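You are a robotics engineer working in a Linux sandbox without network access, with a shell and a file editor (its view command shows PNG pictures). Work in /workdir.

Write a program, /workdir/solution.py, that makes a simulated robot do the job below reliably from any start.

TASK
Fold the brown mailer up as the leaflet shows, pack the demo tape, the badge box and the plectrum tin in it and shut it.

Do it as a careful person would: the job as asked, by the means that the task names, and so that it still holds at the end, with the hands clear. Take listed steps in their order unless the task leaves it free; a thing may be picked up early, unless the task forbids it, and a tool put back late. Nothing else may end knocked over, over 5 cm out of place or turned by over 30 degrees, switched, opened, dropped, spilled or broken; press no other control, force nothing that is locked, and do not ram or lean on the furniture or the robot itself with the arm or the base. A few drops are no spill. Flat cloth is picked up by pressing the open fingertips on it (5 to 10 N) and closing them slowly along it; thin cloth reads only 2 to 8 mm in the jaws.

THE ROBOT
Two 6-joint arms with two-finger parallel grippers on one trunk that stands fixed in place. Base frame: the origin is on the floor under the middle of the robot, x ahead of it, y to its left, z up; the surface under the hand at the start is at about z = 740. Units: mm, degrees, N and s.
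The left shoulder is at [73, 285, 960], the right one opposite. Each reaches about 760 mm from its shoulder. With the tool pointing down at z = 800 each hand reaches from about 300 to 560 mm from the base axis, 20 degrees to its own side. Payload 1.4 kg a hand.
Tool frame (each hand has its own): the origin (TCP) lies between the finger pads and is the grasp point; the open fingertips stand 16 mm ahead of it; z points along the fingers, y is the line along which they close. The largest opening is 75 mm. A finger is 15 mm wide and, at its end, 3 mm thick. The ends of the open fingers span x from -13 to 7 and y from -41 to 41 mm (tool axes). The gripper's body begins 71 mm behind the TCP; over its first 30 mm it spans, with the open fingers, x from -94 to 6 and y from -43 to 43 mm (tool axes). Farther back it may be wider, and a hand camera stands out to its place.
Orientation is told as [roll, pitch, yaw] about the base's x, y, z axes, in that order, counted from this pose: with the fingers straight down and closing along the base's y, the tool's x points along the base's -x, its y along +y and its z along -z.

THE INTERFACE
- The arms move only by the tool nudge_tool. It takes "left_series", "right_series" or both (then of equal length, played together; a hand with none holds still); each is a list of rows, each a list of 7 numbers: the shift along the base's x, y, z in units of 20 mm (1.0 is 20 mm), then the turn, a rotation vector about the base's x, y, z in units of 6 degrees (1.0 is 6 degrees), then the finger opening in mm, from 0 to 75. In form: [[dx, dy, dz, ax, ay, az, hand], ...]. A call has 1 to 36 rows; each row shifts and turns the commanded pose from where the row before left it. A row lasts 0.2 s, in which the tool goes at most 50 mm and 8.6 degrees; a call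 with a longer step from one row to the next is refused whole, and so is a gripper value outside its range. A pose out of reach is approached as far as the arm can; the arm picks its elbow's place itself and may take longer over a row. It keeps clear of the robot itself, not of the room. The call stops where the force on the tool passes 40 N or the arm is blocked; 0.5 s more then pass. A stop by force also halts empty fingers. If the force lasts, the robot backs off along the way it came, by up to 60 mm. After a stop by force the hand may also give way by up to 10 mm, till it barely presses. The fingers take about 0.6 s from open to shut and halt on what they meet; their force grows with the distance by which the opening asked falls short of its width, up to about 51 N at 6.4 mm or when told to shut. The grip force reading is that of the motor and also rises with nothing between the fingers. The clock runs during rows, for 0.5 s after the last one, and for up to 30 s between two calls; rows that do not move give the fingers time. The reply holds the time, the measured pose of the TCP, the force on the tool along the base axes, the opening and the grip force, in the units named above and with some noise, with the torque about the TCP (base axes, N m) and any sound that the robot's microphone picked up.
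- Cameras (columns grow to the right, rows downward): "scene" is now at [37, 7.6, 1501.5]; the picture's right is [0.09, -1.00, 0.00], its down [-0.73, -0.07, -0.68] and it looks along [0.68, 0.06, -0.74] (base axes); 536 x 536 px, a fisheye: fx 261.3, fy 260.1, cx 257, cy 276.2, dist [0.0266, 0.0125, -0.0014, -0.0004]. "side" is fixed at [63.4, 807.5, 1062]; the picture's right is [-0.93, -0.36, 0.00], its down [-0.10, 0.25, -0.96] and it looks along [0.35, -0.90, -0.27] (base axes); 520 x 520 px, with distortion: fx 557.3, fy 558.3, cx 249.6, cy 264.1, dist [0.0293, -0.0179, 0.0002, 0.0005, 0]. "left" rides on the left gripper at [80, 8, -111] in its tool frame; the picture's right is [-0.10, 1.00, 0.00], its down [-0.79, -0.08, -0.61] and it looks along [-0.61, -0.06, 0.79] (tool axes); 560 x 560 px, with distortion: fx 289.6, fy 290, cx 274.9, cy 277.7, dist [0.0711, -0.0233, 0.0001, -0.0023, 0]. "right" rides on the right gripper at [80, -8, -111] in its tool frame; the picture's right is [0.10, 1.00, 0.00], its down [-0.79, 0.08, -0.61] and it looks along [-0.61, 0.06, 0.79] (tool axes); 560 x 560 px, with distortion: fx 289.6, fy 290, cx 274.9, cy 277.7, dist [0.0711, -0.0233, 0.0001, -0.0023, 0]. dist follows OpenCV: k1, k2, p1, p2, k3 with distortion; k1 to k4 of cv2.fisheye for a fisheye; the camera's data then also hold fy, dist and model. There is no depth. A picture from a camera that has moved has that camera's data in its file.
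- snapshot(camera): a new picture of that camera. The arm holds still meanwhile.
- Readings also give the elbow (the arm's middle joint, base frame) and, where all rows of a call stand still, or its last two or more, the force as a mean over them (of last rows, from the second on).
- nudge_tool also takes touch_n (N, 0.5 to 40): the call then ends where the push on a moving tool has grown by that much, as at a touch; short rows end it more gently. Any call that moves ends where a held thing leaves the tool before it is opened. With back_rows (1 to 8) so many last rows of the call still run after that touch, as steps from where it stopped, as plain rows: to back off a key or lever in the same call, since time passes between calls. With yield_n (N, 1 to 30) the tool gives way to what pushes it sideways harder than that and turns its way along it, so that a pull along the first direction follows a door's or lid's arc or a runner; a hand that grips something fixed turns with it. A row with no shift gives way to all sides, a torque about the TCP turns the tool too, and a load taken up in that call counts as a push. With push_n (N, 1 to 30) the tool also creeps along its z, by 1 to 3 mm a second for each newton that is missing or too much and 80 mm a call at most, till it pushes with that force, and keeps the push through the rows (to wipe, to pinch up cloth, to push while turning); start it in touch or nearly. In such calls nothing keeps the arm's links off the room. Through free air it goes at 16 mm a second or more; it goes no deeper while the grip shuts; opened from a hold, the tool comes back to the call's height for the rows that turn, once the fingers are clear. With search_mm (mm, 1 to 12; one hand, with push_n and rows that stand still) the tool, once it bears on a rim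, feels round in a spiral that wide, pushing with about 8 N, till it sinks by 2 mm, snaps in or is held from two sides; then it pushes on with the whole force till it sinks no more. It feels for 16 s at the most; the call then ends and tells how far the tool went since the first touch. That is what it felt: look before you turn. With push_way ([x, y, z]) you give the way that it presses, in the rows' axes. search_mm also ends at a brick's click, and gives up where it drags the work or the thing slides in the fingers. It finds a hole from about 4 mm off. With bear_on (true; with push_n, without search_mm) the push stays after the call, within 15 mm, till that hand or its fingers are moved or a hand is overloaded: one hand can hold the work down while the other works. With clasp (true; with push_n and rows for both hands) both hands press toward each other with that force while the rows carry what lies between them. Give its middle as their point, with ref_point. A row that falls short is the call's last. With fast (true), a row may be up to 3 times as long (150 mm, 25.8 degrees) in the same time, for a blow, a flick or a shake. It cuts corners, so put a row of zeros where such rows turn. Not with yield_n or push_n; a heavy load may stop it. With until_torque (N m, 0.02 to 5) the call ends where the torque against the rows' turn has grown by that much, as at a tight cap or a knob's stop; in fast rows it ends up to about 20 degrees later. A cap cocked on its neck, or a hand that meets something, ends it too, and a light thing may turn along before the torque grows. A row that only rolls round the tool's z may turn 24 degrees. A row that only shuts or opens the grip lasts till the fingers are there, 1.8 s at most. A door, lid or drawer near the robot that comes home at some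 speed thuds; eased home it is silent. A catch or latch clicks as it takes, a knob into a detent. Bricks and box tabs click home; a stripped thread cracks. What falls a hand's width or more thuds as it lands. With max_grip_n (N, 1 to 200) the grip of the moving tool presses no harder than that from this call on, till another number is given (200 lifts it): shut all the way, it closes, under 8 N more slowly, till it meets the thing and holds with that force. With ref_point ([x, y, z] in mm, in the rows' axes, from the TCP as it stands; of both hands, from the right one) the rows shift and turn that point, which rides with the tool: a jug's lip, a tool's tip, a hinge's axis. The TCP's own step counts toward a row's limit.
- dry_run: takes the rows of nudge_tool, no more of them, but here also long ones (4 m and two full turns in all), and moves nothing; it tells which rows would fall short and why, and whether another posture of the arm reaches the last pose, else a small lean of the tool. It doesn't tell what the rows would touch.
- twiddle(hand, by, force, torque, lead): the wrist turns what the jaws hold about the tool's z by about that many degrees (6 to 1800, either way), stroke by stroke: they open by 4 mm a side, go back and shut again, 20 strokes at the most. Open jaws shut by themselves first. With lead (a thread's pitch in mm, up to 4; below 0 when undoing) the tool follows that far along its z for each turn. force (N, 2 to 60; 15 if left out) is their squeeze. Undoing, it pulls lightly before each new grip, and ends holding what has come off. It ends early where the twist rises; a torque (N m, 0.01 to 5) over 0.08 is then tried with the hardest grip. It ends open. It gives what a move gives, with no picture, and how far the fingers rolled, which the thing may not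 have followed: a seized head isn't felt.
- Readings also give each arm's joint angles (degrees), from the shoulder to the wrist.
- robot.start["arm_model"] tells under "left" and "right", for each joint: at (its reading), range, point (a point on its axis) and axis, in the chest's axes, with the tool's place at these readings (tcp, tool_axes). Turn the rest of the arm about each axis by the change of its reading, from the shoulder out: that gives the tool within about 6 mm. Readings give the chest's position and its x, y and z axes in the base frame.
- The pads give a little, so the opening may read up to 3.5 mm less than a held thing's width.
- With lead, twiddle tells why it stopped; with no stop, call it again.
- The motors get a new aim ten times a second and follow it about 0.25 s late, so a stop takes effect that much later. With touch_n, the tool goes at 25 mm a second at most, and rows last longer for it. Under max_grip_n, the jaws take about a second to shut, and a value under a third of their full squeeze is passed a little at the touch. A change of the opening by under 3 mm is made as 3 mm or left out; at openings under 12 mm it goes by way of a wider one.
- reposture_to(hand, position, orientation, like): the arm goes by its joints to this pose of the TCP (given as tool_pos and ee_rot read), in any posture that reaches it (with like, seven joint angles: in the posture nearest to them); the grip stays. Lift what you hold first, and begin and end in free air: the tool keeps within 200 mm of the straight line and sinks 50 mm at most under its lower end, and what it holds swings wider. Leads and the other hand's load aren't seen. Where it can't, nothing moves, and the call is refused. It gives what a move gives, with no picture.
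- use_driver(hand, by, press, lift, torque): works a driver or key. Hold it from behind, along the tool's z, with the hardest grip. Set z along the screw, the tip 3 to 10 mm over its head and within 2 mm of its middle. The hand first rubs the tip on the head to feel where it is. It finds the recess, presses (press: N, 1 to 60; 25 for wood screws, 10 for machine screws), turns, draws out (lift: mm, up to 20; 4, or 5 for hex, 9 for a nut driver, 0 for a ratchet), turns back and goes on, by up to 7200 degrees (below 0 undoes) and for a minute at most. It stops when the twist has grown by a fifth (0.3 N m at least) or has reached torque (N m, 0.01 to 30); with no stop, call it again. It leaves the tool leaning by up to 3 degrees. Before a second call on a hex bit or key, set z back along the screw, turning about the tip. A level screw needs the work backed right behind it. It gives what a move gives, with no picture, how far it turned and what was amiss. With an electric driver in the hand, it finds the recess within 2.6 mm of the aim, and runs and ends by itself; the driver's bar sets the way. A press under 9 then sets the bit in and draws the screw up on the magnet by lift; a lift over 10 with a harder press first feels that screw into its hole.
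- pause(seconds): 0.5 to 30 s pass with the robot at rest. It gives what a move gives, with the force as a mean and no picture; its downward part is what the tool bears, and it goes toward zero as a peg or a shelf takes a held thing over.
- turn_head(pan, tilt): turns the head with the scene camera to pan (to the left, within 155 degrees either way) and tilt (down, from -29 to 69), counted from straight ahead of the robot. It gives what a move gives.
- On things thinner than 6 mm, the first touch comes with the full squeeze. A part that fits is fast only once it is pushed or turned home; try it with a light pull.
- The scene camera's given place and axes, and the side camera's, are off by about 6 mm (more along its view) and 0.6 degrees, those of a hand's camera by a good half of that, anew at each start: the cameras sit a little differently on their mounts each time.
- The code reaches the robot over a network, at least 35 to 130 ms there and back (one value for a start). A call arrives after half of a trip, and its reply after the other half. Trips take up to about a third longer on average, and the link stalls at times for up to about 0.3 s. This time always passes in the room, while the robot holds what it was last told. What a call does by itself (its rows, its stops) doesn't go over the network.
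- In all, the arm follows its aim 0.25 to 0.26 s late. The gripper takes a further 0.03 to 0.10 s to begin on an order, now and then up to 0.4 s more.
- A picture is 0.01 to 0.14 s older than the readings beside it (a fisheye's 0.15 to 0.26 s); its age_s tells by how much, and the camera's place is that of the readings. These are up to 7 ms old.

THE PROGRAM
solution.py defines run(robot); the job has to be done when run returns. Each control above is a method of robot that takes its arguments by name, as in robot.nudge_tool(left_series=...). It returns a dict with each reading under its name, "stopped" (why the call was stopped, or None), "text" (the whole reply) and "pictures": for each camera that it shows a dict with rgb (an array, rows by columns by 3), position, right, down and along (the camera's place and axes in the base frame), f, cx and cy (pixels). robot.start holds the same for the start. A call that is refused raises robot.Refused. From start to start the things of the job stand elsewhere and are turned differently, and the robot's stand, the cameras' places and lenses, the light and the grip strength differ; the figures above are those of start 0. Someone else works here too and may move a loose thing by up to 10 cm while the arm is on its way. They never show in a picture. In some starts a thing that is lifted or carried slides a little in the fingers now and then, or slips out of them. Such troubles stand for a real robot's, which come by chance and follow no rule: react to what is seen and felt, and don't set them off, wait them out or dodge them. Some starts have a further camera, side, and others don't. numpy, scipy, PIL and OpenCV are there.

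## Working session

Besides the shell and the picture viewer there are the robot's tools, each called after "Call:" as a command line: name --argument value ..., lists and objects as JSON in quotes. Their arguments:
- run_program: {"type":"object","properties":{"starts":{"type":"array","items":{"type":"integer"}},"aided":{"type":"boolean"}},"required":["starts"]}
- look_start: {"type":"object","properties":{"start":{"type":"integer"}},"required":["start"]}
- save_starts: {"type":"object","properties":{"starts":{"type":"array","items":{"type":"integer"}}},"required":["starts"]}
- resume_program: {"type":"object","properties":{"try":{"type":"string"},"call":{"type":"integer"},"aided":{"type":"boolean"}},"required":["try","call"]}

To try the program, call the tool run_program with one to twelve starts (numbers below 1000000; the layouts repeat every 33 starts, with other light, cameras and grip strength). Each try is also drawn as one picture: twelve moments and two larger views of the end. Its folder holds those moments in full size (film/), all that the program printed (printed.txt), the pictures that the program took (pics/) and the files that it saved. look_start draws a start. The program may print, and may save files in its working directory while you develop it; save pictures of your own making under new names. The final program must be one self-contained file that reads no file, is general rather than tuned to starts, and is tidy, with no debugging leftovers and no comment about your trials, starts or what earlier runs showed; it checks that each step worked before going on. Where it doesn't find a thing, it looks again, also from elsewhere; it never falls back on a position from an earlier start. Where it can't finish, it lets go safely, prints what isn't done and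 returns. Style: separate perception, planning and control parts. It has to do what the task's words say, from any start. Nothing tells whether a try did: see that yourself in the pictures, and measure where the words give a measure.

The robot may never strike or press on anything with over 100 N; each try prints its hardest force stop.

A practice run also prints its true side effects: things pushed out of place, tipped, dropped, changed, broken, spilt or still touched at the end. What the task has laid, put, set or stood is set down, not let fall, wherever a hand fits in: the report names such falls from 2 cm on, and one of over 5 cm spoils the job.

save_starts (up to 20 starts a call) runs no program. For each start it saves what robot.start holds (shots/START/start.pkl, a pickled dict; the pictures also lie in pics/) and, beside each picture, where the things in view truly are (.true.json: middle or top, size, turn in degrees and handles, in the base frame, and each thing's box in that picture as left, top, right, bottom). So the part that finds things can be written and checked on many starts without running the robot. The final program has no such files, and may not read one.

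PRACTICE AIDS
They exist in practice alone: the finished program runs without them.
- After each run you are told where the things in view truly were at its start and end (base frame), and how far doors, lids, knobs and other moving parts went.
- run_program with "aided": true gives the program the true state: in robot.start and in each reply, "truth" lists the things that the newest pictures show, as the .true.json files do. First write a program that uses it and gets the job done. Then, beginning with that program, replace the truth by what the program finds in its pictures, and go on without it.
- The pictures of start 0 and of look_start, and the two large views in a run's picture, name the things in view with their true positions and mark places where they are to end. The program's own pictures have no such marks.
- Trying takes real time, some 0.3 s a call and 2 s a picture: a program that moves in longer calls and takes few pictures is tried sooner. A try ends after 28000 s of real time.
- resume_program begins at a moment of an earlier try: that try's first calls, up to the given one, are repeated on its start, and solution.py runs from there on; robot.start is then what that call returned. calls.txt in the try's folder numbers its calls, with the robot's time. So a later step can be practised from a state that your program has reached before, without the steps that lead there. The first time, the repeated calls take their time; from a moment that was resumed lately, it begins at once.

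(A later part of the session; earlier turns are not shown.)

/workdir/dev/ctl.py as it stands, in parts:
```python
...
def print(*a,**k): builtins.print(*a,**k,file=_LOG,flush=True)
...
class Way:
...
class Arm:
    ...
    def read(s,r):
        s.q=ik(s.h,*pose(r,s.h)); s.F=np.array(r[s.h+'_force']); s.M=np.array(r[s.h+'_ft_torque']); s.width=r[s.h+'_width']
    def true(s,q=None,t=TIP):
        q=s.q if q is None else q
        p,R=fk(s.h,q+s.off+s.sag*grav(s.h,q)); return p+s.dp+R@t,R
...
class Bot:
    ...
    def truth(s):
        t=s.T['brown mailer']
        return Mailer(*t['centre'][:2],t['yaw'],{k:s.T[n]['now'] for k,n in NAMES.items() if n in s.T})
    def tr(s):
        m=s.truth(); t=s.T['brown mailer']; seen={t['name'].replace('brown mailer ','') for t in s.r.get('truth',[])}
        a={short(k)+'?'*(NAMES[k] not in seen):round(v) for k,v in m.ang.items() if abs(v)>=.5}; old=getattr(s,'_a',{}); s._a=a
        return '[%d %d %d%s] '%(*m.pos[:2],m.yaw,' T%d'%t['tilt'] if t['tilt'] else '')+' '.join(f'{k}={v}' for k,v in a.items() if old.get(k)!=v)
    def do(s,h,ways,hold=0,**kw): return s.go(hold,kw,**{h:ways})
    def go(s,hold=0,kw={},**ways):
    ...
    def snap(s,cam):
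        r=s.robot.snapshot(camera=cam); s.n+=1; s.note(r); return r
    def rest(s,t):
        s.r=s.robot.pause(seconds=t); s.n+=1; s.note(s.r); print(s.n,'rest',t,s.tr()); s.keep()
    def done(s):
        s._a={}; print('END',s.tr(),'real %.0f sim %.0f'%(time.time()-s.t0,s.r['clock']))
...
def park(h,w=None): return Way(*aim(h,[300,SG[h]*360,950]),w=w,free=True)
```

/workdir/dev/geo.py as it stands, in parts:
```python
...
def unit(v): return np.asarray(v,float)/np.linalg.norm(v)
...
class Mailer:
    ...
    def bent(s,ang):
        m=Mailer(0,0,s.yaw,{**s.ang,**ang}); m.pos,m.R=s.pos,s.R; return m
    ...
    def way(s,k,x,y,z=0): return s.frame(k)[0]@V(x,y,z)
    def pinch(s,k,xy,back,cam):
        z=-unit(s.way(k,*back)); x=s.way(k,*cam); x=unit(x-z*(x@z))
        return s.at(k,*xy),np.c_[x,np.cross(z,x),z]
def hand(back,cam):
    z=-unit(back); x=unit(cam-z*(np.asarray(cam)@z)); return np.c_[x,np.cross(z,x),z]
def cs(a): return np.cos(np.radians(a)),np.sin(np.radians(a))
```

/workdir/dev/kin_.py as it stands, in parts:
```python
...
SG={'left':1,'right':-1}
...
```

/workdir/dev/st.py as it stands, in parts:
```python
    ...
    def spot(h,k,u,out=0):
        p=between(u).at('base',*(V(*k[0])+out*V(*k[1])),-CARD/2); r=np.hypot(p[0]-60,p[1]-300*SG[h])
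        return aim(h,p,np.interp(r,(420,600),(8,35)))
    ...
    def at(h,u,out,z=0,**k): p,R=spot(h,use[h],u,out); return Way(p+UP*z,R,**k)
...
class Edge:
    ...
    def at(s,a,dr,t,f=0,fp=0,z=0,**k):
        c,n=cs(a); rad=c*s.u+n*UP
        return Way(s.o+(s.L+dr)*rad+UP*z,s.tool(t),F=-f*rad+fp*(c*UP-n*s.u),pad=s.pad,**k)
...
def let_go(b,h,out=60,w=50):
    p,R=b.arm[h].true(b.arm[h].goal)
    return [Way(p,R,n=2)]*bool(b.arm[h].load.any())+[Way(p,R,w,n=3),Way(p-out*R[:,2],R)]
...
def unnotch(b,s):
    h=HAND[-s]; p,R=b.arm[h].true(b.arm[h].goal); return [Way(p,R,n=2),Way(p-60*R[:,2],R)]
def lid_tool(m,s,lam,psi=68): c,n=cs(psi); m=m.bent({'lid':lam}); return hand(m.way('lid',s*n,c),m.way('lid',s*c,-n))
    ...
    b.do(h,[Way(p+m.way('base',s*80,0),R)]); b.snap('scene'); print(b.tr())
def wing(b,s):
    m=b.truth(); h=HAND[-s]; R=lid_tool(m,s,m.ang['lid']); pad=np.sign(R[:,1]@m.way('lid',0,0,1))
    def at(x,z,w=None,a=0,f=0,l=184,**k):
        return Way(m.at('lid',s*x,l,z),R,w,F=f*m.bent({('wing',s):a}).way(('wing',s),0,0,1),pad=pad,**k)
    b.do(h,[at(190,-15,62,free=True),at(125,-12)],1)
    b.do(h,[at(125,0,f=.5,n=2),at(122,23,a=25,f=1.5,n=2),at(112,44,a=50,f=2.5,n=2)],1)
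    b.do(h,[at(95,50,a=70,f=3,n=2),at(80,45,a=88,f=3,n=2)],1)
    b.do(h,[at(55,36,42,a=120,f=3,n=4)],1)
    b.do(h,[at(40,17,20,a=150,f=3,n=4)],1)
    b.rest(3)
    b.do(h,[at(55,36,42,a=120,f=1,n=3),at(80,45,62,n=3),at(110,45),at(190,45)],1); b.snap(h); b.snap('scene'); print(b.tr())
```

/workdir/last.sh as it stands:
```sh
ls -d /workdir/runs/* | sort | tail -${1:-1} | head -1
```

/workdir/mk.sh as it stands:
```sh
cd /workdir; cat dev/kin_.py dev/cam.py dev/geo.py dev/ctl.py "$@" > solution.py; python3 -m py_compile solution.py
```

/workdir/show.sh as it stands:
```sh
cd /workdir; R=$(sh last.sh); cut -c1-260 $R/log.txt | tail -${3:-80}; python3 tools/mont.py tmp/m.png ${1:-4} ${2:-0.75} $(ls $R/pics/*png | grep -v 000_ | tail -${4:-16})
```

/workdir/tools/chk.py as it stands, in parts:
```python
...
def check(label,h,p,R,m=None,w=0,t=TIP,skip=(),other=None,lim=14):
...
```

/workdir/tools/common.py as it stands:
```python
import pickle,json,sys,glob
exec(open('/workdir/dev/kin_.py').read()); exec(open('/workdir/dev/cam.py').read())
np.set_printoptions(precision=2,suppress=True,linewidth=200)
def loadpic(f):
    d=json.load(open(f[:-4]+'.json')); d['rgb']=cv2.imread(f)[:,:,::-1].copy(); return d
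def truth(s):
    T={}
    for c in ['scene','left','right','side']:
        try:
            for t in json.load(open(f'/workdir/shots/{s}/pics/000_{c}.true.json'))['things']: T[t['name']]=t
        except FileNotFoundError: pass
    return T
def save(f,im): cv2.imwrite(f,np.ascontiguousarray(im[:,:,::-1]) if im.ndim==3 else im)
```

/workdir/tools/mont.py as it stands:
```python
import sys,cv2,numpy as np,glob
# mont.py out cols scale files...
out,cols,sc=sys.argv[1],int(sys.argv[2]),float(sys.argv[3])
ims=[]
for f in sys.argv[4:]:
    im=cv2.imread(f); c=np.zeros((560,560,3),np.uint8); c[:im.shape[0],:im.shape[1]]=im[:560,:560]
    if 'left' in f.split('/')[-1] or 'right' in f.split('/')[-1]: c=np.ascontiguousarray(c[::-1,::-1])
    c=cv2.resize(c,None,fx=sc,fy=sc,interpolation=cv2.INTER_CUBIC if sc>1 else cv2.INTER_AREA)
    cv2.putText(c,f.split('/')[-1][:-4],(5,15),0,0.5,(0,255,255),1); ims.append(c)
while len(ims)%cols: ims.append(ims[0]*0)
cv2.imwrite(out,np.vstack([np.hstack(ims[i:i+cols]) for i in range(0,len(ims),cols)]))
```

```bash
cd /workdir; cat > tmp/p6.py <<'EOF'
exec(open('/workdir/tools/chk.py').read())
base={'front':89,'back':90}
for s in (1,-1): base.update({('fear',s):90,('bear',s):90,('outer',s):90,('top',s):90,('inner',s):90})
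s=-1
for X in (390,420):
  m0=Mailer(X,0,-90,base)
  for cam,lean,y0 in ((-1,35,-10),(-1,45,-10),(-1,55,0),(1,20,-10),(1,35,-10)):
    c,n=cs(lean); 
    p,R=m0.at('base',-s*87.3,y0,48),hand(m0.way('base',0,-n,c),m0.way('base',0,cam))
    for lam in (10,25): H=check(f'{cam} {lean} {y0} l{lam}','right',p,R,m0.bent({'lid':lam}),w=9,skip=(('top',1),('outer',1),('inner',1),('fear',1),('bear',1)),lim=25)
EOF
python3 tmp/p6.py | sed 's/ [a-z]*-\(top\|outer\|inner\|fear\|bear\)+:[12][0-9]//g'
```

```text
-1 35 -10 l10 r mg  48 q[ 40.  21. 127.   3. 112.  35.]  fing-front:17 fing-lid:10 fing-flap:21 fing-wing+:10 body-lid:12 body-flap:17 body-wing+:12 wrist-flap:11
-1 35 -10 l25 r mg  48 q[ 40.  21. 127.   3. 112.  35.]  fing-front:17 fing-lid:-1 fing-flap:17 fing-wing+:-1 body-lid:-0 body-flap:-1 body-wing+:-0 wrist-flap:-0
-1 45 -10 l10 r mg  39 q[ 44.  20. 136. -12. 119.  34.]  fing-front:9 body-front:23
-1 45 -10 l25 r mg  39 q[ 44.  20. 136. -12. 119.  34.]  fing-front:9 fing-lid:3 fing-flap:6 fing-wing+:3 body-front:23 body-lid:4 body-flap:4 body-wing+:6 wrist-flap:12
-1 55 0 l10 r mg  33 q[ 46.  23. 142. -30. 126.  31.]  fing-front:5 body-front:12
-1 55 0 l25 r mg  33 q[ 46.  23. 142. -30. 126.  31.]  fing-front:5 fing-lid:11 fing-flap:12 fing-wing+:12 body-front:12 body-lid:14 body-flap:13 body-wing+:17
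1 20 -10 l10 r mg -19 q[  45.   22.  131.   13.  104. -137.]  fing-front:-1 cam-lid:13 cam-flap:-1 cam-wing+:20
1 20 -10 l25 r mg -19 q[  45.   22.  131.   13.  104. -137.]  fing-front:-1 cam-lid:16 cam-flap:5 cam-wing+:21 wrist-flap:3
1 35 -10 l10 r mg -18 q[  50.   24.  141.   -9.  116. -136.]  fing-front:-1 body-front:25
1 35 -10 l25 r mg -18 q[  50.   24.  141.   -9.  116. -136.]  fing-front:-1 body-front:25 cam-flap:-1
-1 35 -10 l10 r mg  53 q[ 37.  25. 122.   4. 110.  32.]  fing-front:17 fing-lid:10 fing-flap:21 fing-wing+:10 body-lid:12 body-flap:17 body-wing+:12 wrist-flap:11
-1 35 -10 l25 r mg  53 q[ 37.  25. 122.   4. 110.  32.]  fing-front:17 fing-lid:-1 fing-flap:17 fing-wing+:-1 body-lid:-0 body-flap:-1 body-wing+:-0 wrist-flap:-0
-1 45 -10 l10 r mg  44 q[ 40.  23. 131. -12. 117.  31.]  fing-front:9 body-front:23
-1 45 -10 l25 r mg  44 q[ 40.  23. 131. -12. 117.  31.]  fing-front:9 fing-lid:3 fing-flap:6 fing-wing+:3 body-front:23 body-lid:4 body-flap:4 body-wing+:6 wrist-flap:12
-1 55 0 l10 r mg  38 q[ 42.  26. 137. -30. 123.  27.]  fing-front:5 body-front:12
-1 55 0 l25 r mg  38 q[ 42.  26. 137. -30. 123.  27.]  fing-front:5 fing-lid:11 fing-flap:12 fing-wing+:12 body-front:12 body-lid:14 body-flap:13 body-wing+:17
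1 20 -10 l10 r mg -23 q[  41.   25.  125.   15.  103. -141.]  fing-front:-1 cam-lid:13 cam-flap:-1 cam-wing+:20
1 20 -10 l25 r mg -23 q[  41.   25.  125.   15.  103. -141.]  fing-front:-1 cam-lid:16 cam-flap:5 cam-wing+:21 wrist-flap:-1
1 35 -10 l10 r mg -22 q[  45.   26.  137.   -9.  114. -140.]  fing-front:-1 body-front:25
1 35 -10 l25 r mg -22 q[  45.   26.  137.   -9.  114. -140.]  fing-front:-1 body-front:25 cam-flap:-1
```

```bash
cd /workdir; python3 - <<'EOF'
s=open('dev/st.py').read()
s=s[:s.index('def wing(b,s)')]
s+='''def hold_wall(b,s,force=18):
    m=b.truth(); h=HAND[-s]; c,n=cs(45); p,R=m.at('base',s*87.3,-12,48),hand(m.way('base',0,-n,c),m.way('base',0,-1))
    b.do(h,[Way(p+UP*50+m.way('base',0,-30),R,45,free=True),Way(p,R,step=15)],1)
    b.do(h,[Way(p,R,0,n=3)],1)
    if b.arm[h].width<5: raise Halt
    b.do(h,[Way(p,R,F=-force*UP,at=m.at('base',s*72,0,48),n=4)],1)
def wing(b,s):
    m=b.truth(); h=HAND[-s]; lam=m.ang['lid']; R=lid_tool(m,s,lam+5); pad=np.sign(R[:,1]@m.way('lid',0,0,1))
    def at(x,z,w=None,a=0,f=0,d=0,l=180,**k):
        mm=m.bent({('wing',s):a,'lid':lam+d})
        return Way(mm.at('lid',s*x,l,z),R,w,F=f*mm.way(('wing',s),0,0,1),pad=pad,**k)
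    b.do(h,[at(190,-15,62,free=True),at(125,-12)],1)
    b.do(h,[at(125,0,f=.5,n=2),at(122,20,a=25,f=1.5,d=12,n=3)],1)
    b.do(h,[at(112,40,a=50,f=2,d=14,n=3)],1)
    b.do(h,[at(95,48,a=70,f=2.5,d=10,n=2),at(80,45,a=88,f=2.5,d=4,n=2)],1)
    b.do(h,[at(55,36,42,a=120,f=2.5,n=4)],1)
    b.do(h,[at(40,17,20,a=150,f=2.5,n=4)],1)
    b.rest(3)
    b.do(h,[at(55,36,42,a=120,f=1,n=3),at(80,45,62,n=3),at(110,45),at(190,45)],1); b.snap(h); b.snap('scene'); print(b.tr())
'''
open('dev/st.py','w').write(s)
EOF
cat > dev/e8.py <<'EOF'
def run(robot):
    b=Bot(robot)
    try: job(b)
    except Halt: b.snap('left'); b.snap('right'); b.snap('scene')
    b.done()
def job(b):
    b.do('right',unnotch(b,1)); b.snap('scene'); print(b.tr())
    hold_wall(b,1); wing(b,-1)
EOF
sh mk.sh dev/st.py dev/e8.py
```

```text
(no output)
```

Call:
resume_program --try "052_start31" --call 156 --aided true

```text
start 31: the program ran to its end; ended at 419 s after 8 calls; force stops 0; side effects: mo box right side is still touched; mo box right inner is still touched; picture: runs/054_start31/film.png
truly, at the start (base frame, mm): brown mailer middle [425.0, -23.0, 741.0], turned -86.0 degrees; demo tape middle [535.0, 317.0, 775.0], turned -55.0 degrees; brown mailer inside top [429.0, -23.0, 743.0], turned -86.0 degrees; badge box middle [358.0, -341.0, 749.0], turned 90.0 degrees; plectrum tin middle [563.0, -209.0, 748.0], turned 96.0 degrees; brown mailer left front ear middle [326.0, 82.0, 741.0], turned to -0.0 degrees (shut 90.0, open 0.0); brown mailer left outer wall middle [416.0, 104.0, 741.0], turned to -0.0 degrees (shut 90.0, open 0.0); brown mailer left wall top middle [413.0, 144.0, 741.0], turned to 0.0 degrees (shut 90.0, open 0.0); brown mailer front wall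 middle [333.0, -30.0, 741.0], turned to -0.0 degrees (shut 90.0, open 0.0); brown mailer left inner wall middle [410.0, 183.0, 741.0], turned to 0.0 degrees (shut 90.0, open 0.0); brown mailer right front ear middle [342.0, -142.0, 741.0], turned to -0.0 degrees (shut 90.0, open 0.0); brown mailer right inner wall middle [441.0, -229.0, 741.0], turned to 0.0 degrees (shut 90.0, open 0.0); brown mailer right wall top middle [438.0, -190.0, 741.0], turned to 0.0 degrees (shut 90.0, open 0.0); brown mailer right outer wall middle [435.0, -150.0, 741.0], turned to -0.0 degrees (shut 90.0, open 0.0); brown mailer left back ear middle [508.0, 96.0, 741.0], turned to 0.0 degrees (shut 90.0, open 0.0); brown mailer back wall middle [518.0, -16.0, 741.0], turned to -0.0 degrees (shut 90.0, open 0.0)
truly, at the end (base frame, mm): brown mailer middle [382.0, 11.0, 742.0], turned -81.0 degrees; demo tape middle [377.0, 469.0, 775.0], turned 21.0 degrees; brown mailer inside top [386.0, 11.0, 743.0], turned -81.0 degrees; plectrum tin middle [445.0, -492.0, 748.0], turned 0.0 degrees; brown mailer right front ear middle [364.0, -80.0, 777.0], turned to 89.5 degrees (shut 90.0, open 0.0); brown mailer right wall top middle [395.0, -76.0, 815.0], turned to 87.5 degrees (shut 90.0, open 0.0); brown mailer right inner wall middle [395.0, -73.0, 779.0], turned to 92.8 degrees (shut 90.0, open 0.0); brown mailer right outer wall middle [396.0, -79.0, 778.0], turned to 89.9 degrees (shut 90.0, open 0.0); brown mailer left lid wing middle [425.0, 125.0, 869.0], turned to 1.4 degrees (shut 90.0, open 0.0); brown mailer front wall middle [326.0, 2.0, 778.0], turned to 89.5 degrees (shut 90.0, open 0.0); brown mailer right lid wing middle [458.0, -86.0, 869.0], turned to -1.2 degrees (shut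 90.0, open 0.0); brown mailer back wall middle [438.0, 19.0, 778.0], turned to 90.9 degrees (shut 90.0, open 0.0); brown mailer lid middle [442.0, 20.0, 869.0], turned to -5.9 degrees (shut 90.0, open 0.0); brown mailer left wall top middle [369.0, 98.0, 815.0], turned to 81.3 degrees (shut 90.0, open 0.0); brown mailer left outer wall middle [369.0, 101.0, 778.0], turned to 89.7 degrees (shut 90.0, open 0.0); brown mailer left inner wall middle [370.0, 94.0, 780.0], turned to 98.0 degrees (shut 90.0, open 0.0)
truly, parts that move: brown mailer left front ear turns from 90 (shut) to 0 (open) degrees: -0 at the start, -0 to -0 on the way, -0 at the end; brown mailer left outer wall turns from 90 (shut) to 0 (open) degrees: -0 at the start, -0 to 89.7 on the way, 89.7 at the end; brown mailer left wall top turns from 90 (shut) to 0 (open) degrees: 0 at the start, 0 to 81.3 on the way, 81.3 at the end; brown mailer front wall turns from 90 (shut) to 0 (open) degrees: -0 at the start, -0 to 89.5 on the way, 89.5 at the end; brown mailer left inner wall turns from 90 (shut) to 0 (open) degrees: 0 at the start, 0 to 98 on the way, 98 at the end; brown mailer right front ear turns from 90 (shut) to 0 (open) degrees: -0 at the start, -0 to 89.5 on the way, 89.5 at the end; brown mailer right inner wall turns from 90 (shut) to 0 (open) degrees: 0 at the start, 0 to 92.9 on the way, 92.8 at the end; brown mailer right wall top turns from 90 (shut) to 0 (open) degrees: 0 at the start, 0 to 87.5 on the way, 87.5 at the end
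```

```bash
cd /workdir; sh show.sh 3 0.75
```

```text
resumed /workdir/runs/052_start31/state.pkl 156
157 r(137,-51,93) F(-1,2,-2) e(-3,-4,-0) r(0,0,0) w13.6 [380 7 -83] front=90 back=91 lid=-5 fear+=90 bear+?=90 outer+=90 top+=87 inner+=92 wing+=-1 fear-?=90 bear-?=90 outer-=90 top-=81 inner-=98 wing-=1  
[380 7 -83] 
159 r(99,-19,46) F(-0,-0,0) e(-1,-3,-2) r(-0,-0,-0) w44.6 [384 20 -84] lid=-6 inner-?=98  
160 r(89,-17,47) F(0,-2,1) e(-2,-1,-1) r(-0,0,0) w8.7 [382 11 -82] top+=88 inner+=93  
161 r(88,-23,43) F(-2,-3,12) e(-3,-6,-5) r(-1,-0,1) w8.7 [382 11 -81]   ['CAM', array([ 160. , -154.5,  815.4]), "hed as far as the arm can: row 3 (row 3: the arm would meet the robot's body; short by 4.0 mm and 1.0 degrees)"]
END [382 11 -81] front=90 back=91 lid=-6 fear+=90 bear+?=90 outer+=90 top+=88 inner+=93 wing+=-1 fear-?=90 bear-?=90 outer-=90 top-=81 inner-?=98 wing-=1 real 19 sim 418
```

```bash
cd /workdir; python3 - <<'EOF'
s=open('dev/st.py').read()
a=s.index('def hold_wall'); e=s.index('def wing(b,s)')
s=s[:a]+'''def hold_wall(b,s,force=16):
    m=b.truth(); h=HAND[-s]; c,n=cs(45); spot=lambda m:(m.at('base',s*87.3,-12,48),hand(m.way('base',0,-n,c),m.way('base',0,-1)))
    p,R=spot(m)
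    b.do(h,[Way(p+UP*55+m.way('base',0,-20),R,45,free=True),Way(p,R,step=15)],1)
    b.do(h,[Way(p,R,0,n=3)],1)
    if b.arm[h].width<5: raise Halt
    m=Mailer(420,0,-90); p,R=spot(m)
    b.do(h,[Way(p,R,step=12),Way(p,R,F=-force*UP,at=m.at('base',s*72,0,48),n=4)],1)
'''+s[e:]
open('dev/st.py','w').write(s)
EOF
sed -i "s/b.do('right',unnotch(b,1))/b.do('right',unnotch(b,1)+[park('right')])/" dev/e8.py
sh mk.sh dev/st.py dev/e8.py
```

```text
(no output)
```

Call:
resume_program --try "052_start31" --call 156 --aided true

```text
start 31: the program ran to its end; ended at 438 s after 15 calls; force stops 0; side effects: mo box right side is still touched; mo box right inner is still touched; picture: runs/055_start31/film.png
truly, at the start (base frame, mm): brown mailer middle [425.0, -23.0, 741.0], turned -86.0 degrees; demo tape middle [535.0, 317.0, 775.0], turned -55.0 degrees; brown mailer inside top [429.0, -23.0, 743.0], turned -86.0 degrees; badge box middle [358.0, -341.0, 749.0], turned 90.0 degrees; plectrum tin middle [563.0, -209.0, 748.0], turned 96.0 degrees; brown mailer left front ear middle [326.0, 82.0, 741.0], turned to -0.0 degrees (shut 90.0, open 0.0); brown mailer left outer wall middle [416.0, 104.0, 741.0], turned to -0.0 degrees (shut 90.0, open 0.0); brown mailer left wall top middle [413.0, 144.0, 741.0], turned to 0.0 degrees (shut 90.0, open 0.0); brown mailer front wall middle [333.0, -30.0, 741.0], turned to -0.0 degrees (shut 90.0, open 0.0); brown mailer left inner wall middle [410.0, 183.0, 741.0], turned to 0.0 degrees (shut 90.0, open 0.0); brown mailer right front ear middle [342.0, -142.0, 741.0], turned to -0.0 degrees (shut 90.0, open 0.0); brown mailer right inner wall middle [441.0, -229.0, 741.0], turned to 0.0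 degrees (shut 90.0, open 0.0); brown mailer right wall top middle [438.0, -190.0, 741.0], turned to 0.0 degrees (shut 90.0, open 0.0); brown mailer right outer wall middle [435.0, -150.0, 741.0], turned to -0.0 degrees (shut 90.0, open 0.0); brown mailer left back ear middle [508.0, 96.0, 741.0], turned to 0.0 degrees (shut 90.0, open 0.0); brown mailer back wall middle [518.0, -16.0, 741.0], turned to -0.0 degrees (shut 90.0, open 0.0)
truly, at the end (base frame, mm): brown mailer middle [415.0, 4.0, 742.0], turned -88.0 degrees; demo tape middle [377.0, 469.0, 775.0], turned 21.0 degrees; brown mailer inside top [419.0, 4.0, 743.0], turned -88.0 degrees; plectrum tin middle [445.0, -492.0, 748.0], turned 0.0 degrees; brown mailer right front ear middle [386.0, -84.0, 777.0], turned to 89.6 degrees (shut 90.0, open 0.0); brown mailer right wall top middle [417.0, -83.0, 815.0], turned to 87.7 degrees (shut 90.0, open 0.0); brown mailer right inner wall middle [417.0, -80.0, 779.0], turned to 92.7 degrees (shut 90.0, open 0.0); brown mailer right outer wall middle [417.0, -86.0, 778.0], turned to 90.0 degrees (shut 90.0, open 0.0); brown mailer front wall middle [358.0, 3.0, 778.0], turned to 89.5 degrees (shut 90.0, open 0.0); brown mailer right lid wing middle [479.0, -101.0, 869.0], turned to -1.1 degrees (shut 90.0, open 0.0); brown mailer back wall middle [471.0, 6.0, 778.0], turned to 90.4 degrees (shut 90.0, open 0.0); brown mailer left lid wing middle [446.0, 84.0, 871.0], turned to 91.9 degrees (shut 90.0, open 0.0); brown mailer left wall top middle [412.0, 92.0, 815.0], turned to 83.6 degrees (shut 90.0, open 0.0); brown mailer lid middle [475.0, 6.0, 869.0], turned to -5.2 degrees (shut 90.0, open 0.0); brown mailer left outer wall middle [412.0, 95.0, 778.0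], turned to 89.7 degrees (shut 90.0, open 0.0); brown mailer left inner wall middle [412.0, 88.0, 780.0], turned to 95.8 degrees (shut 90.0, open 0.0)
truly, parts that move: brown mailer left front ear turns from 90 (shut) to 0 (open) degrees: -0 at the start, -0 to -0 on the way, -0 at the end; brown mailer left outer wall turns from 90 (shut) to 0 (open) degrees: -0 at the start, -0 to 90.3 on the way, 89.7 at the end; brown mailer left wall top turns from 90 (shut) to 0 (open) degrees: 0 at the start, 0 to 84 on the way, 83.6 at the end; brown mailer front wall turns from 90 (shut) to 0 (open) degrees: -0 at the start, -0 to 89.5 on the way, 89.5 at the end; brown mailer left inner wall turns from 90 (shut) to 0 (open) degrees: 0 at the start, 0 to 98 on the way, 95.8 at the end; brown mailer right front ear turns from 90 (shut) to 0 (open) degrees: -0 at the start, -0 to 90 on the way, 89.6 at the end; brown mailer right inner wall turns from 90 (shut) to 0 (open) degrees: 0 at the start, 0 to 93.1 on the way, 92.7 at the end; brown mailer right wall top turns from 90 (shut) to 0 (open) degrees: 0 at the start, 0 to 87.7 on the way, 87.7 at the end
```

```bash
cd /workdir; sh show.sh 3 0.75
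```

```text
resumed /workdir/runs/052_start31/state.pkl 156
157 r(352,-127,207) F(-1,1,-1) e(-2,-3,-1) r(-0,0,-0) w13.6 [380 7 -83] front=90 back=91 lid=-5 fear+?=90 bear+?=90 outer+=90 top+=87 inner+=92 wing+=-1 fear-?=90 bear-?=90 outer-=90 top-=81 inner-=98 wing-=1  
[380 7 -83] 
159 r(88,-15,46) F(1,-1,2) e(1,-3,-2) r(-1,-0,0) w44.6 [380 7 -83] fear+=90 inner-?=98  
160 r(88,-14,46) F(0,-1,1) e(1,-3,-2) r(-1,-0,0) w8.7 [379 7 -83] inner+=93  
161 r(89,-20,41) F(-1,-3,16) e(-3,-11,-7) r(-2,-0,1) w8.7 [414 5 -88] lid=-6  
162 l(-126,70,121) F(-1,1,-0) e(-1,-0,-2) r(0,-0,0) w62.0 [415 5 -88] lid=-5 wing-=2  
163 l(-124,34,118) F(-2,3,-1) e(-2,5,-2) r(1,0,0) w62.0 [414 5 -88] lid?=-5 inner-=98 wing-=15  
164 l(-116,18,113) F(-3,3,-0) e(-4,11,-3) r(3,1,1) w62.0 [414 5 -88] top+=88 top-=84 inner-=96 wing-=36  
165 l(-79,8,122) F(-2,-1,-1) e(1,-3,-2) r(-0,0,-0) w62.0 [414 5 -88] back?=91 lid=0 wing-=94  
166 l(-55,27,126) F(-2,-0,-0) e(0,4,-0) r(1,-0,0) w42.2 [414 5 -88] lid=-7 wing+?=-1 wing-=128  
167 l(-46,48,125) F(-2,-1,0) e(-5,6,0) r(2,-0,1) w20.1 [414 4 -88] lid=-5 wing+=-1 outer-?=90 wing-=160  
168 rest 3 [415 4 -88] 
169 l(-193,12,126) F(1,-2,0) e(-2,-2,-1) r(0,0,-0) w62.0 [415 4 -88] back=90 outer-=90 inner-?=96 wing-=92  
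[415 4 -88] 
END [415 4 -88] front=90 back=90 lid=-5 fear+=90 bear+?=90 outer+=90 top+=88 inner+=93 wing+=-1 fear-?=90 bear-?=90 outer-=90 top-=84 inner-?=96 wing-=92 real 57 sim 438
```

```bash
cd /workdir; python3 - <<'EOF'
s=open('dev/st.py').read()
s=s.replace("c,n=cs(45); spot=lambda m:(m.at('base',s*87.3,-12,48)","c,n=cs(52); spot=lambda m:(m.at('base',s*87.3,-12,56)")
s=s.replace("Way(p+UP*55+m.way('base',0,-20),R,45,free=True)","Way(p+UP*45+m.way('base',0,-45),R,45,free=True)")
s=s.replace("m=Mailer(420,0,-90); p,R=spot(m)","m=Mailer(425,0,-90); p,R=spot(m)")
s+='''def free_wall(b,s):
    h=HAND[-s]; m=b.truth(); p,R=b.arm[h].true(b.arm[h].goal)
    return [Way(p,R,n=3),Way(p,R,45,n=3),Way(p+UP*45+m.way('base',0,-45),R),park(h)]
'''
open('dev/st.py','w').write(s)
EOF
cat > dev/e8.py <<'EOF'
def run(robot):
    b=Bot(robot)
    try: job(b)
    except Halt: b.snap('left'); b.snap('right'); b.snap('scene')
    b.done()
def job(b):
    b.go(right=free_wall(b,1),left=[park('left')]); b.snap('scene'); print(b.tr())
    hold_wall(b,-1); wing(b,1)
    b.go(left=free_wall(b,-1),right=[park('right')]); b.snap('scene'); print(b.tr())
EOF
sh mk.sh dev/st.py dev/e8.py
```

```text
(no output)
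```

Call:
resume_program --try "055_start31" --call 169 --aided true

```text
start 31: the program ran to its end; ended at 472 s after 17 calls; force stops 0; side effects: none; picture: runs/056_start31/film.png
truly, at the start (base frame, mm): brown mailer middle [425.0, -23.0, 741.0], turned -86.0 degrees; demo tape middle [535.0, 317.0, 775.0], turned -55.0 degrees; brown mailer inside top [429.0, -23.0, 743.0], turned -86.0 degrees; badge box middle [358.0, -341.0, 749.0], turned 90.0 degrees; plectrum tin middle [563.0, -209.0, 748.0], turned 96.0 degrees; brown mailer left front ear middle [326.0, 82.0, 741.0], turned to -0.0 degrees (shut 90.0, open 0.0); brown mailer left outer wall middle [416.0, 104.0, 741.0], turned to -0.0 degrees (shut 90.0, open 0.0); brown mailer left wall top middle [413.0, 144.0, 741.0], turned to 0.0 degrees (shut 90.0, open 0.0); brown mailer front wall middle [333.0, -30.0, 741.0], turned to -0.0 degrees (shut 90.0, open 0.0); brown mailer left inner wall middle [410.0, 183.0, 741.0], turned to 0.0 degrees (shut 90.0, open 0.0); brown mailer right front ear middle [342.0, -142.0, 741.0], turned to -0.0 degrees (shut 90.0, open 0.0); brown mailer right inner wall middle [441.0, -229.0, 741.0], turned to 0.0 degrees (shut 90.0, open 0.0); brown mailer right wall top middle [438.0, -190.0, 741.0], turned to 0.0 degrees (shut 90.0, open 0.0); brown mailer right outer wall middle [435.0, -150.0, 741.0], turned to -0.0 degrees (shut 90.0, open 0.0); brown mailer left back ear middle [508.0, 96.0, 741.0], turned to 0.0 degrees (shut 90.0, open 0.0); brown mailer back wall middle [518.0, -16.0, 741.0], turned to -0.0 degrees (shut 90.0, open 0.0)
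truly, at the end (base frame, mm): brown mailer middle [426.0, 0.0, 741.0], turned -90.0 degrees; demo tape middle [377.0, 469.0, 775.0], turned 21.0 degrees; brown mailer inside top [430.0, 0.0, 743.0], turned -90.0 degrees; badge box middle [341.0, -495.0, 749.0], turned -180.0 degrees; plectrum tin middle [445.0, -492.0, 748.0], turned 0.0 degrees; brown mailer right wall top middle [426.0, -88.0, 815.0], turned to 87.1 degrees (shut 90.0, open 0.0); brown mailer left wall top middle [426.0, 88.0, 815.0], turned to 83.4 degrees (shut 90.0, open 0.0); brown mailer right lid wing middle [461.0, -78.0, 872.0], turned to 93.9 degrees (shut 90.0, open 0.0); brown mailer left lid wing middle [462.0, 78.0, 872.0], turned to 91.7 degrees (shut 90.0, open 0.0); brown mailer right front ear middle [394.0, -88.0, 777.0], turned to 89.5 degrees (shut 90.0, open 0.0); brown mailer right outer wall middle [426.0, -91.0, 778.0], turned to 89.6 degrees (shut 90.0, open 0.0); brown mailer left outer wall middle [426.0, 91.0, 778.0], turned to 89.7 degrees (shut 90.0, open 0.0); brown mailer right inner wall middle [426.0, -84.0, 779.0], turned to 92.3 degrees (shut 90.0, open 0.0); brown mailer left inner wall middle [426.0, 84.0, 779.0], turned to 96.0 degrees (shut 90.0, open 0.0); brown mailer tuck flap middle [498.0, 0.0, 956.0], turned to 0.4 degrees (shut 90.0, open 0.0); brown mailer front wall middle [369.0, 0.0, 778.0], turned to 89.6 degrees (shut 90.0, open 0.0)
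truly, parts that move: brown mailer left front ear turns from 90 (shut) to 0 (open) degrees: -0 at the start, -0 to -0 on the way, -0 at the end; brown mailer left outer wall turns from 90 (shut) to 0 (open) degrees: -0 at the start, -0 to 90.3 on the way, 89.7 at the end; brown mailer left wall top turns from 90 (shut) to 0 (open) degrees: 0 at the start, 0 to 84.2 on the way, 83.4 at the end; brown mailer front wall turns from 90 (shut) to 0 (open) degrees: -0 at the start, -0 to 89.6 on the way, 89.6 at the end; brown mailer left inner wall turns from 90 (shut) to 0 (open) degrees: 0 at the start, 0 to 98 on the way, 96 at the end; brown mailer right front ear turns from 90 (shut) to 0 (open) degrees: -0 at the start, -0 to 90 on the way, 89.5 at the end; brown mailer right inner wall turns from 90 (shut) to 0 (open) degrees: 0 at the start, 0 to 93.1 on the way, 92.3 at the end; brown mailer right wall top turns from 90 (shut) to 0 (open) degrees: 0 at the start, 0 to 87.7 on the way, 87.1 at the end
```

```bash
cd /workdir; sh show.sh 3 0.75
```

```text
resumed /workdir/runs/055_start31/state.pkl 169
170 r(357,-129,210) F(-1,-0,-1) e(-3,-1,1) r(0,-0,-0) w45.0 l(-360,-104,208) F(0,1,0) e(-0,-2,-1) r(-0,-0,-1) w62.0 [415 4 -88] front=90 back?=90 lid=-5 fear+=90 bear+?=90 outer+=90 top+=87 inner+=92 wing+=-1 fear-?=90 bear-?=90 outer-=90 top-=84 inner-=96 win
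[415 4 -88] 
172 l(-89,-15,53) F(-0,-1,0) e(-2,-3,-3) r(-0,0,0) w45.0 [415 4 -88] back=90 wing+?=-1  
173 l(-90,-14,53) F(0,-0,1) e(-0,-2,-3) r(-0,0,-0) w8.7 [415 1 -88] inner-=97  
174 l(-90,-18,48) F(-0,-2,15) e(-2,-8,-8) r(-2,1,-1) w8.7 [423 0 -90] inner-=96  
175 r(124,71,118) F(1,3,0) e(-1,-1,-4) r(-0,-0,-0) w60.8 [423 0 -90] fear+?=90  
176 r(121,34,118) F(1,2,0) e(-1,3,-3) r(2,-0,0) w60.5 [422 0 -90] lid=10 wing+=19  
177 r(112,12,114) F(1,3,0) e(-0,3,-3) r(1,-0,-0) w60.8 [422 0 -90] lid?=10 fear+=90 wing+=49  
178 r(77,9,124) F(2,-3,0) e(-3,-4,-0) r(-1,0,0) w60.8 [422 0 -90] back?=90 lid=-2 wing+=97  
179 r(53,26,125) F(2,-0,-0) e(-2,1,-1) r(0,-0,0) w41.9 [422 0 -90] lid=-7 fear+?=90 wing+=130  
180 r(43,48,125) F(3,-4,2) e(3,5,0) r(1,-0,-1) w18.3 [423 0 -90] back=90 lid=-6 outer+?=90 wing+=164  
181 rest 3 [423 0 -90] flap=0
182 r(189,15,127) F(-2,-1,1) e(-1,-1,0) r(-0,-0,0) w62.0 [423 0 -90] lid=-7 flap?=0 outer+=90 wing+=94  
[423 0 -90] 
185 l(-359,-131,205) F(1,-1,-1) e(1,-5,-4) r(0,-0,-0) w44.6 r(358,-127,209) F(1,1,1) e(-2,-1,-0) r(0,-0,-0) w62.0 [426 0 -90] back?=90 top-=83  
[426 0 -90] 
END [426 0 -90] front=90 back?=90 lid=-7 fear+?=90 bear+?=90 outer+=90 top+=87 inner+=92 wing+=94 fear-?=90 bear-?=90 outer-=90 top-=83 inner-=96 wing-=92 real 72 sim 472
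```

```bash
cd /workdir; cat > tmp/p7.py <<'EOF'
exec(open('/workdir/tools/chk.py').read())
base={'front':89,'back':90}
for s in (1,-1): base.update({('fear',s):90,('bear',s):90,('outer',s):90,('top',s):90,('inner',s):90,('wing',s):92})
m0=Mailer(425,0,-90,base)
for lean in (10,25):
  c,n=cs(lean); print(lean)
  def pin(l,a): return m0.bent({'lid':l,'flap':a}).pinch('flap',(-15,268),(-n,c),(-1,0))
  R=pin(0,22)[1]; p=pin(-7,0)[0]
  check('app','left',p-50*R[:,2],R,m0.bent({'lid':-7}),w=70)
  check('app','left',p,R,m0.bent({'lid':-7}),w=70)
  for l,a in ((0,22),(-5,50),(-10,80),(-15,105),(-15,120)):
    check(f'{l} {a}','left',*pin(l,a),m0.bent({'lid':l,'flap':a}),w=3,skip=('flap',))
  for l,a,d,w in ((-5,65,45,72),(15,90,43,60),(35,105,43,53),(55,112,43,48),(66,110,43,48)):
    m=m0.bent({'lid':l,'flap':a}); A=m.at('flap',-15,239+d,-1.35); B=m.at('lid',-15,239-d,-1.35)
    y=unit(A-B); up=np.cross(m.way('base',1,0),y); up*=np.sign(up[2]+up@m.way('base',0,-1))
    R=hand(c*up+n*m.way('base',-1,0),m.way('base',-1,0))
    check(f't{l} {a} {np.linalg.norm(A-B):.0f}','left',(A+B)/2,R,m,w=np.linalg.norm(A-B),skip=('flap','lid'))
EOF
python3 tmp/p7.py
```

```text
10
       app l mg  19 q[ 39.  38.  50.  69.  96. -54.] 
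       app l mg  27 q[ 39.  41.  55.  61.  96. -54.] 
      0 22 l mg  31 q[ 41.  35.  65.  57.  96. -52.] 
     -5 50 l mg  62 q[ 47.  22.  99.  18. 113. -56.] 
    -10 80 l mg  48 q[ 51.  24. 123. -32. 128. -70.] 
   -15 105 l mg   8 q[ 52.  44. 126. -80. 132. -90.] 
   -15 120 l mg -21 q[  51.   62.  118. -109.  129. -105.] 
 t-5 65 77 l mg -38 q[  50.   74.  109. -126.  124. -116.]  body-front:9
 t15 90 63 l mg -99 qNone 
t35 105 54 l mg  18 q[ 39.  47.  59.  70.  81. -50.] 
t55 112 50 l mg  58 q[ 47.  29.  99.  30.  98. -46.] 
t66 110 52 l mg  64 q[ 51.  27. 111.  14. 106. -46.]  fing-front:3
25
       app l mg  37 q[ 33.  25.  73.  51.  80. -59.] 
       app l mg  44 q[ 34.  30.  74.  44.  81. -58.] 
      0 22 l mg  47 q[ 36.  25.  82.  41.  82. -57.] 
     -5 50 l mg  56 q[ 41.  14. 112.   4.  96. -62.] 
    -10 80 l mg  42 q[ 46.  20. 133. -43. 108. -75.] 
   -15 105 l mg   2 q[ 46.  41. 135. -86. 111. -90.] 
   -15 120 l mg -23 q[  45.   59.  128. -111.  109. -101.] 
 t-5 65 77 l mg -38 q[  45.   71.  120. -126.  106. -110.]  body-front:3
 t15 90 63 l mg -99 qNone 
t35 105 54 l mg  35 q[ 34.  36.  78.  53.  68. -53.] 
t55 112 50 l mg  62 q[ 42.  21. 113.  14.  84. -51.] 
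t66 110 52 l mg  51 q[ 45.  20. 124.  -3.  92. -52.]  fing-front:3
```

```bash
cd /workdir; cat >> dev/st.py <<'EOF'
def flap(b,h='left'):
    m=b.truth(); s=-SG[h]; c,n=cs(22); lam=m.ang['lid']
    def pin(l,a): return m.bent({'lid':l,'flap':a}).pinch('flap',(s*10,268),(s*n,c),(s,0))
    R=pin(0,18)[1]; p=pin(lam,0)[0]
    b.do(h,[Way(p-55*R[:,2],R,70,free=True),Way(p,R,step=15)],1)
    b.do(h,[Way(*pin(0,18),w=0,n=5)],2)
    if b.arm[h].width<1.2: raise Halt
    def bend(l,a,down=3,**k):
        mm=m.bent({'lid':l,'flap':a})
        return Way(*pin(l,a),F=-down*UP,M=.0035*min(a,20+.344*a)*m.way('base',1,0),at=mm.at('lid',0,239),**k)
    for l,a in ((-8,50),(-20,80),(-32,105),(-42,120)): b.do(h,[bend(l,a)],1)
    b.rest(2)
    b.do(h,[Way(*pin(l,a),F=-UP) for l,a in ((-30,95),(-20,70))],1)
    b.do(h,let_go(b,h,60,40)); b.snap(h); b.snap('scene'); print(b.tr())
def shut(b,h='left'):
    m=b.truth(); s=-SG[h]; c,n=cs(20); x=s*8
    def tool(t): return hand(m.way('base',s*n,-c*cs(t)[1],c*cs(t)[0]),m.way('base',s,0))
    pad=np.sign(tool(20)[:,1]@m.way('base',0,-1))
    def on(l,a,t,w,f=0,out=0,**k):
        mm=m.bent({'lid':l,'flap':a}); return Way(mm.at('flap',x,239+42,-1.35-out),tool(t),w,F=-f*UP,pad=pad,**k)
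    l0,a0=m.ang['lid'],m.ang['flap']
    b.do(h,[on(l0,a0,25,60,out=20,free=True),on(l0,a0,25,60,.5,step=8)],1)
    for l,a,t,w,f in ((5,76,22,60,1.5),(20,86,15,60,2),(35,97,10,57,2.5),(48,109,14,50,2.5),(58,114,22,46,2.5),(66,113,28,46,2.5)):
        b.do(h,[on(l,a,t,w,f)],1)
    b.snap('scene')
    def lid(l,t,w,f,**k): return Way(m.bent({'lid':l}).at('lid',x,239-42,-1.35),tool(t),w,F=-f*UP,pad=-pad,**k)
    b.do(h,[lid(67,28,46,2.5,n=1),lid(70,25,72,3,n=4)],1)
    b.do(h,[lid(80,20,72,4),lid(90,15,72,6)],1)
    b.do(h,[lid(90,15,72,14,n=3)],2)
    b.do(h,[lid(90,15,72,0,n=3),lid(70,15,72,0),lid(30,15,72,0),park(h)]); b.snap('scene'); print(b.tr())
EOF
cat > dev/e8.py <<'EOF'
def run(robot):
    b=Bot(robot)
    try: job(b)
    except Halt: b.snap('left'); b.snap('right'); b.snap('scene')
    b.done()
def job(b):
    b.snap('scene'); print(b.tr())
    flap(b)
EOF
sh mk.sh dev/st.py dev/e8.py
```

```text
(no output)
```

Call:
resume_program --try "056_start31" --call 185 --aided true

```text
start 31: the program ran to its end; ended at 490 s after 12 calls; force stops 0; side effects: none; picture: runs/057_start31/film.png
truly, at the start (base frame, mm): brown mailer middle [425.0, -23.0, 741.0], turned -86.0 degrees; demo tape middle [535.0, 317.0, 775.0], turned -55.0 degrees; brown mailer inside top [429.0, -23.0, 743.0], turned -86.0 degrees; badge box middle [358.0, -341.0, 749.0], turned 90.0 degrees; plectrum tin middle [563.0, -209.0, 748.0], turned 96.0 degrees; brown mailer left front ear middle [326.0, 82.0, 741.0], turned to -0.0 degrees (shut 90.0, open 0.0); brown mailer left outer wall middle [416.0, 104.0, 741.0], turned to -0.0 degrees (shut 90.0, open 0.0); brown mailer left wall top middle [413.0, 144.0, 741.0], turned to 0.0 degrees (shut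 90.0, open 0.0); brown mailer front wall middle [333.0, -30.0, 741.0], turned to -0.0 degrees (shut 90.0, open 0.0); brown mailer left inner wall middle [410.0, 183.0, 741.0], turned to 0.0 degrees (shut 90.0, open 0.0); brown mailer right front ear middle [342.0, -142.0, 741.0], turned to -0.0 degrees (shut 90.0, open 0.0); brown mailer right inner wall middle [441.0, -229.0, 741.0], turned to 0.0 degrees (shut 90.0, open 0.0); brown mailer right wall top middle [438.0, -190.0, 741.0], turned to 0.0 degrees (shut 90.0, open 0.0); brown mailer right outer wall middle [435.0, -150.0, 741.0], turned to -0.0 degrees (shut 90.0, open 0.0); brown mailer left back ear middle [508.0, 96.0, 741.0], turned to 0.0 degrees (shut 90.0, open 0.0); brown mailer back wall middle [518.0, -16.0, 741.0], turned to -0.0 degrees (shut 90.0, open 0.0)
truly, at the end (base frame, mm): brown mailer middle [598.0, -2.0, 741.0], turned -90.0 degrees; demo tape middle [377.0, 469.0, 775.0], turned 21.0 degrees; brown mailer inside top [602.0, -2.0, 743.0], turned -90.0 degrees; badge box middle [341.0, -495.0, 749.0], turned -180.0 degrees; plectrum tin middle [445.0, -492.0, 748.0], turned 0.0 degrees; brown mailer tuck flap middle [610.0, -2.0, 950.0], turned to -0.1 degrees (shut 90.0, open 0.0); brown mailer left lid wing middle [612.0, 77.0, 858.0], turned to 91.7 degrees (shut 90.0, open 0.0); brown mailer lid middle [637.0, -2.0, 867.0], turned to 17.5 degrees (shut 90.0, open 0.0); brown mailer front wall middle [541.0, -2.0, 778.0], turned to 89.6 degrees (shut 90.0, open 0.0); brown mailer left wall top middle [598.0, 86.0, 815.0], turned to 83.4 degrees (shut 90.0, open 0.0); brown mailer right lid wing middle [611.0, -80.0, 858.0], turned to 93.8 degrees (shut 90.0, open 0.0); brown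 mailer left inner wall middle [598.0, 82.0, 779.0], turned to 96.0 degrees (shut 90.0, open 0.0); brown mailer right wall top middle [597.0, -90.0, 815.0], turned to 87.1 degrees (shut 90.0, open 0.0); brown mailer left outer wall middle [598.0, 89.0, 778.0], turned to 89.7 degrees (shut 90.0, open 0.0); brown mailer right front ear middle [566.0, -89.0, 777.0], turned to 89.5 degrees (shut 90.0, open 0.0); brown mailer right inner wall middle [597.0, -86.0, 779.0], turned to 92.3 degrees (shut 90.0, open 0.0)
truly, parts that move: brown mailer left front ear turns from 90 (shut) to 0 (open) degrees: -0 at the start, -0 to -0 on the way, -0 at the end; brown mailer left outer wall turns from 90 (shut) to 0 (open) degrees: -0 at the start, -0 to 90.3 on the way, 89.7 at the end; brown mailer left wall top turns from 90 (shut) to 0 (open) degrees: 0 at the start, 0 to 84.2 on the way, 83.4 at the end; brown mailer front wall turns from 90 (shut) to 0 (open) degrees: -0 at the start, -0 to 89.6 on the way, 89.6 at the end; brown mailer left inner wall turns from 90 (shut) to 0 (open) degrees: 0 at the start, 0 to 96.6 on the way, 96 at the end; brown mailer right front ear turns from 90 (shut) to 0 (open) degrees: -0 at the start, -0 to 89.6 on the way, 89.5 at the end; brown mailer right inner wall turns from 90 (shut) to 0 (open) degrees: 0 at the start, 0 to 92.7 on the way, 92.3 at the end; brown mailer right wall top turns from 90 (shut) to 0 (open) degrees: 0 at the start, 0 to 87.7 on the way, 87.1 at the end
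```

```bash
cd /workdir; sh show.sh 3 0.75
```

```text
resumed /workdir/runs/056_start31/state.pkl 185
[426 0 -90] front=90 back?=90 lid=-7 fear+=90 bear+?=90 outer+=90 top+=87 inner+=92 wing+=94 fear-?=90 bear-?=90 outer-=90 top-=83 inner-=96 wing-=92
187 l(-10,70,210) F(-0,1,1) e(-0,-2,-1) r(0,0,0) w69.8 [426 0 -90] back=90 fear+?=90 outer+?=90  
188 l(-10,8,210) F(1,2,-0) e(-1,1,-0) r(1,0,-0) w1.9 [465 1 -90 T4] lid=14  
189 l(-10,-20,185) F(0,1,0) e(-3,-13,-18) r(-3,1,-1) w1.9 [485 3 -90] lid=33 flap=6  
190 l(-7,-53,167) F(-0,-1,1) e(-3,-12,-23) r(-4,2,-1) w1.9 [535 5 -91 T3] back?=90 lid=45 flap=7 fear+=90  
191 l(-10,-78,152) F(0,0,2) e(-2,-9,-22) r(-4,2,-1) w1.9 [581 0 -91 T9] lid=52  
192 l(-10,-80,137) F(-1,-2,1) e(-3,-9,-23) r(-4,2,-1) w1.9 [597 1 -91 T7] lid=60  
193 rest 2 [597 0 -91 T6] 
194 l(-14,-94,194) F(-1,-0,0) e(-2,-0,-1) r(1,0,-0) w1.9 [591 -2 -90 T27] back=91 lid=28 flap=-4 fear+?=90  
195 l(-35,-145,230) F(2,1,-1) e(-0,-1,-0) r(0,-0,0) w40.0 [598 -2 -90] back?=91 lid=18 fear+=90  
[598 -2 -90] 
END [598 -2 -90] front=90 back?=91 lid=18 fear+=90 bear+?=90 outer+?=90 top+=87 inner+=92 wing+=94 fear-?=90 bear-?=90 outer-=90 top-=83 inner-=96 wing-=92 real 32 sim 490
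```

```bash
cd /workdir; cat > tmp/p7.py <<'EOF'
exec(open('/workdir/tools/chk.py').read())
base={'front':89,'back':90}
for s in (1,-1): base.update({('fear',s):90,('bear',s):90,('outer',s):90,('top',s):90,('inner',s):90,('wing',s):92})
m0=Mailer(425,0,-90,base)
c,n=cs(52); H=check('hold','right',m0.at('base',87.3,-16,50),hand(m0.way('base',0,-n,c),m0.way('base',0,-1)),w=9)
for lean,x in ((22,-10),(22,-40),(35,-35),(45,-35)):
  c,n=cs(lean); print(lean,x)
  def pin(l,a): return m0.bent({'lid':l,'flap':a}).pinch('flap',(x,268),(-n,c),(-1,0))
  R=pin(0,18)[1]; p=pin(-7,0)[0]
  for l,a in ((0,18),(-8,50),(-20,80),(-42,120)):
    check(f'{l} {a}','left',*pin(l,a),m0.bent({'lid':l,'flap':a}),w=3,skip=('flap',),other=H)
  p,R=pin(-20,70)
  check('out','left',p-60*R[:,2],R,w=40,other=H)
EOF
python3 tmp/p7.py
```

```text
      hold r mg  38 q[ 42.  23. 137. -24. 122.  29.] 
22 -10
      0 18 l mg  37 q[ 36.  31.  71.  51.  82. -55.] 
     -8 50 l mg  58 q[ 42.  18. 104.  12.  98. -60.]  body/wrist:2
    -20 80 l mg  49 q[ 44.  20. 120. -21. 107. -69.]  body/body:12 body/wrist:2
   -42 120 l mg  28 q[ 43.  38. 124. -60. 110. -81.]  fing/fing:21 fing/body:14 body/fing:17 body/body:1 wrist/wrist:7
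       out l mg  55 q[ 44.   7. 117.   4. 103. -63.]  fing/wrist:14 body/wrist:3
22 -40
      0 18 l mg  39 q[ 33.  27.  77.  49.  81. -58.] 
     -8 50 l mg  56 q[ 38.  14. 109.  11.  95. -62.]  body/wrist:11
    -20 80 l mg  47 q[ 40.  16. 125. -23. 104. -71.]  body/body:25 body/wrist:12
   -42 120 l mg  25 q[ 39.  35. 129. -63. 106. -82.]  fing-wing-:8 fing/body:24 body-wing-:10 body/body:21
       out l mg  53 q[ 40.   3. 121.   3. 100. -65.]  body/wrist:16
35 -35
      0 18 l mg  50 q[ 29.  22.  88.  38.  68. -60.] 
     -8 50 l mg  52 q[ 33.  11. 116.   1.  80. -66.]  body/wrist:23
    -20 80 l mg  45 q[ 35.  15. 130. -31.  86. -73.] 
   -42 120 l mg  20 q[ 34.  35. 133. -68.  88. -83.]  fing-wing-:-1 body-wing-:4
       out l mg  46 q[ 31.  -0. 129.  -6.  81. -70.] 
45 -35
      0 18 l mg  55 q[ 25.  19.  95.  29.  57. -62.] 
     -8 50 l mg  51 q[ 28.  10. 120.  -6.  67. -67.] 
    -20 80 l mg  42 q[ 30.  15. 133. -36.  72. -75.] 
   -42 120 l mg  18 q[ 28.  35. 133. -70.  73. -84.]  fing-wing-:-1 body-wing-:5
       out l mg  43 q[ 24.   1. 132. -12.  65. -73.] 
```

```bash
cd /workdir; python3 - <<'EOF'
s=open('dev/st.py').read()
s=s.replace("s=-SG[h]; c,n=cs(22); lam","s=-SG[h]; c,n=cs(31); lam").replace("pinch('flap',(s*10,268)","pinch('flap',(s*30,268)")
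s=s.replace("return Way(*pin(l,a),F=-down*UP,M=.0035*min(a,20+.344*a)*m.way('base',1,0),at=mm.at('lid',0,239),**k)",
"Mf=.0035*min(a,20+.344*a); Ml=.0037*max(l-lam,-20+.344*l)\n        return Way(*pin(l,a),F=(Ml-Mf)/.11*mm.way('lid',0,0,1),M=Mf*m.way('base',1,0),at=mm.at('lid',s*20,239),**k)")
s=s.replace("((-8,50),(-20,80),(-32,105),(-42,120))","((-8,50),(-20,80),(-30,100),(-40,116))").replace("[Way(*pin(l,a),F=-UP) for l,a in ((-30,95),(-20,70))]","[Way(*pin(l,a)) for l,a in ((-30,90),(-20,68))]")
open('dev/st.py','w').write(s)
EOF
sed -i "s/flap(b)/flap(b,'right')/" dev/e8.py
sh mk.sh dev/st.py dev/e8.py; grep -n "^18[0-5]" runs/056_start31/calls.txt
```

```text
180:180 461.3 s nudge_tool
181:181 464.9 s pause
182:182 467.6 s nudge_tool
183:183 467.7 s snapshot
184:184 467.7 s snapshot
185:185 471.7 s nudge_tool
```

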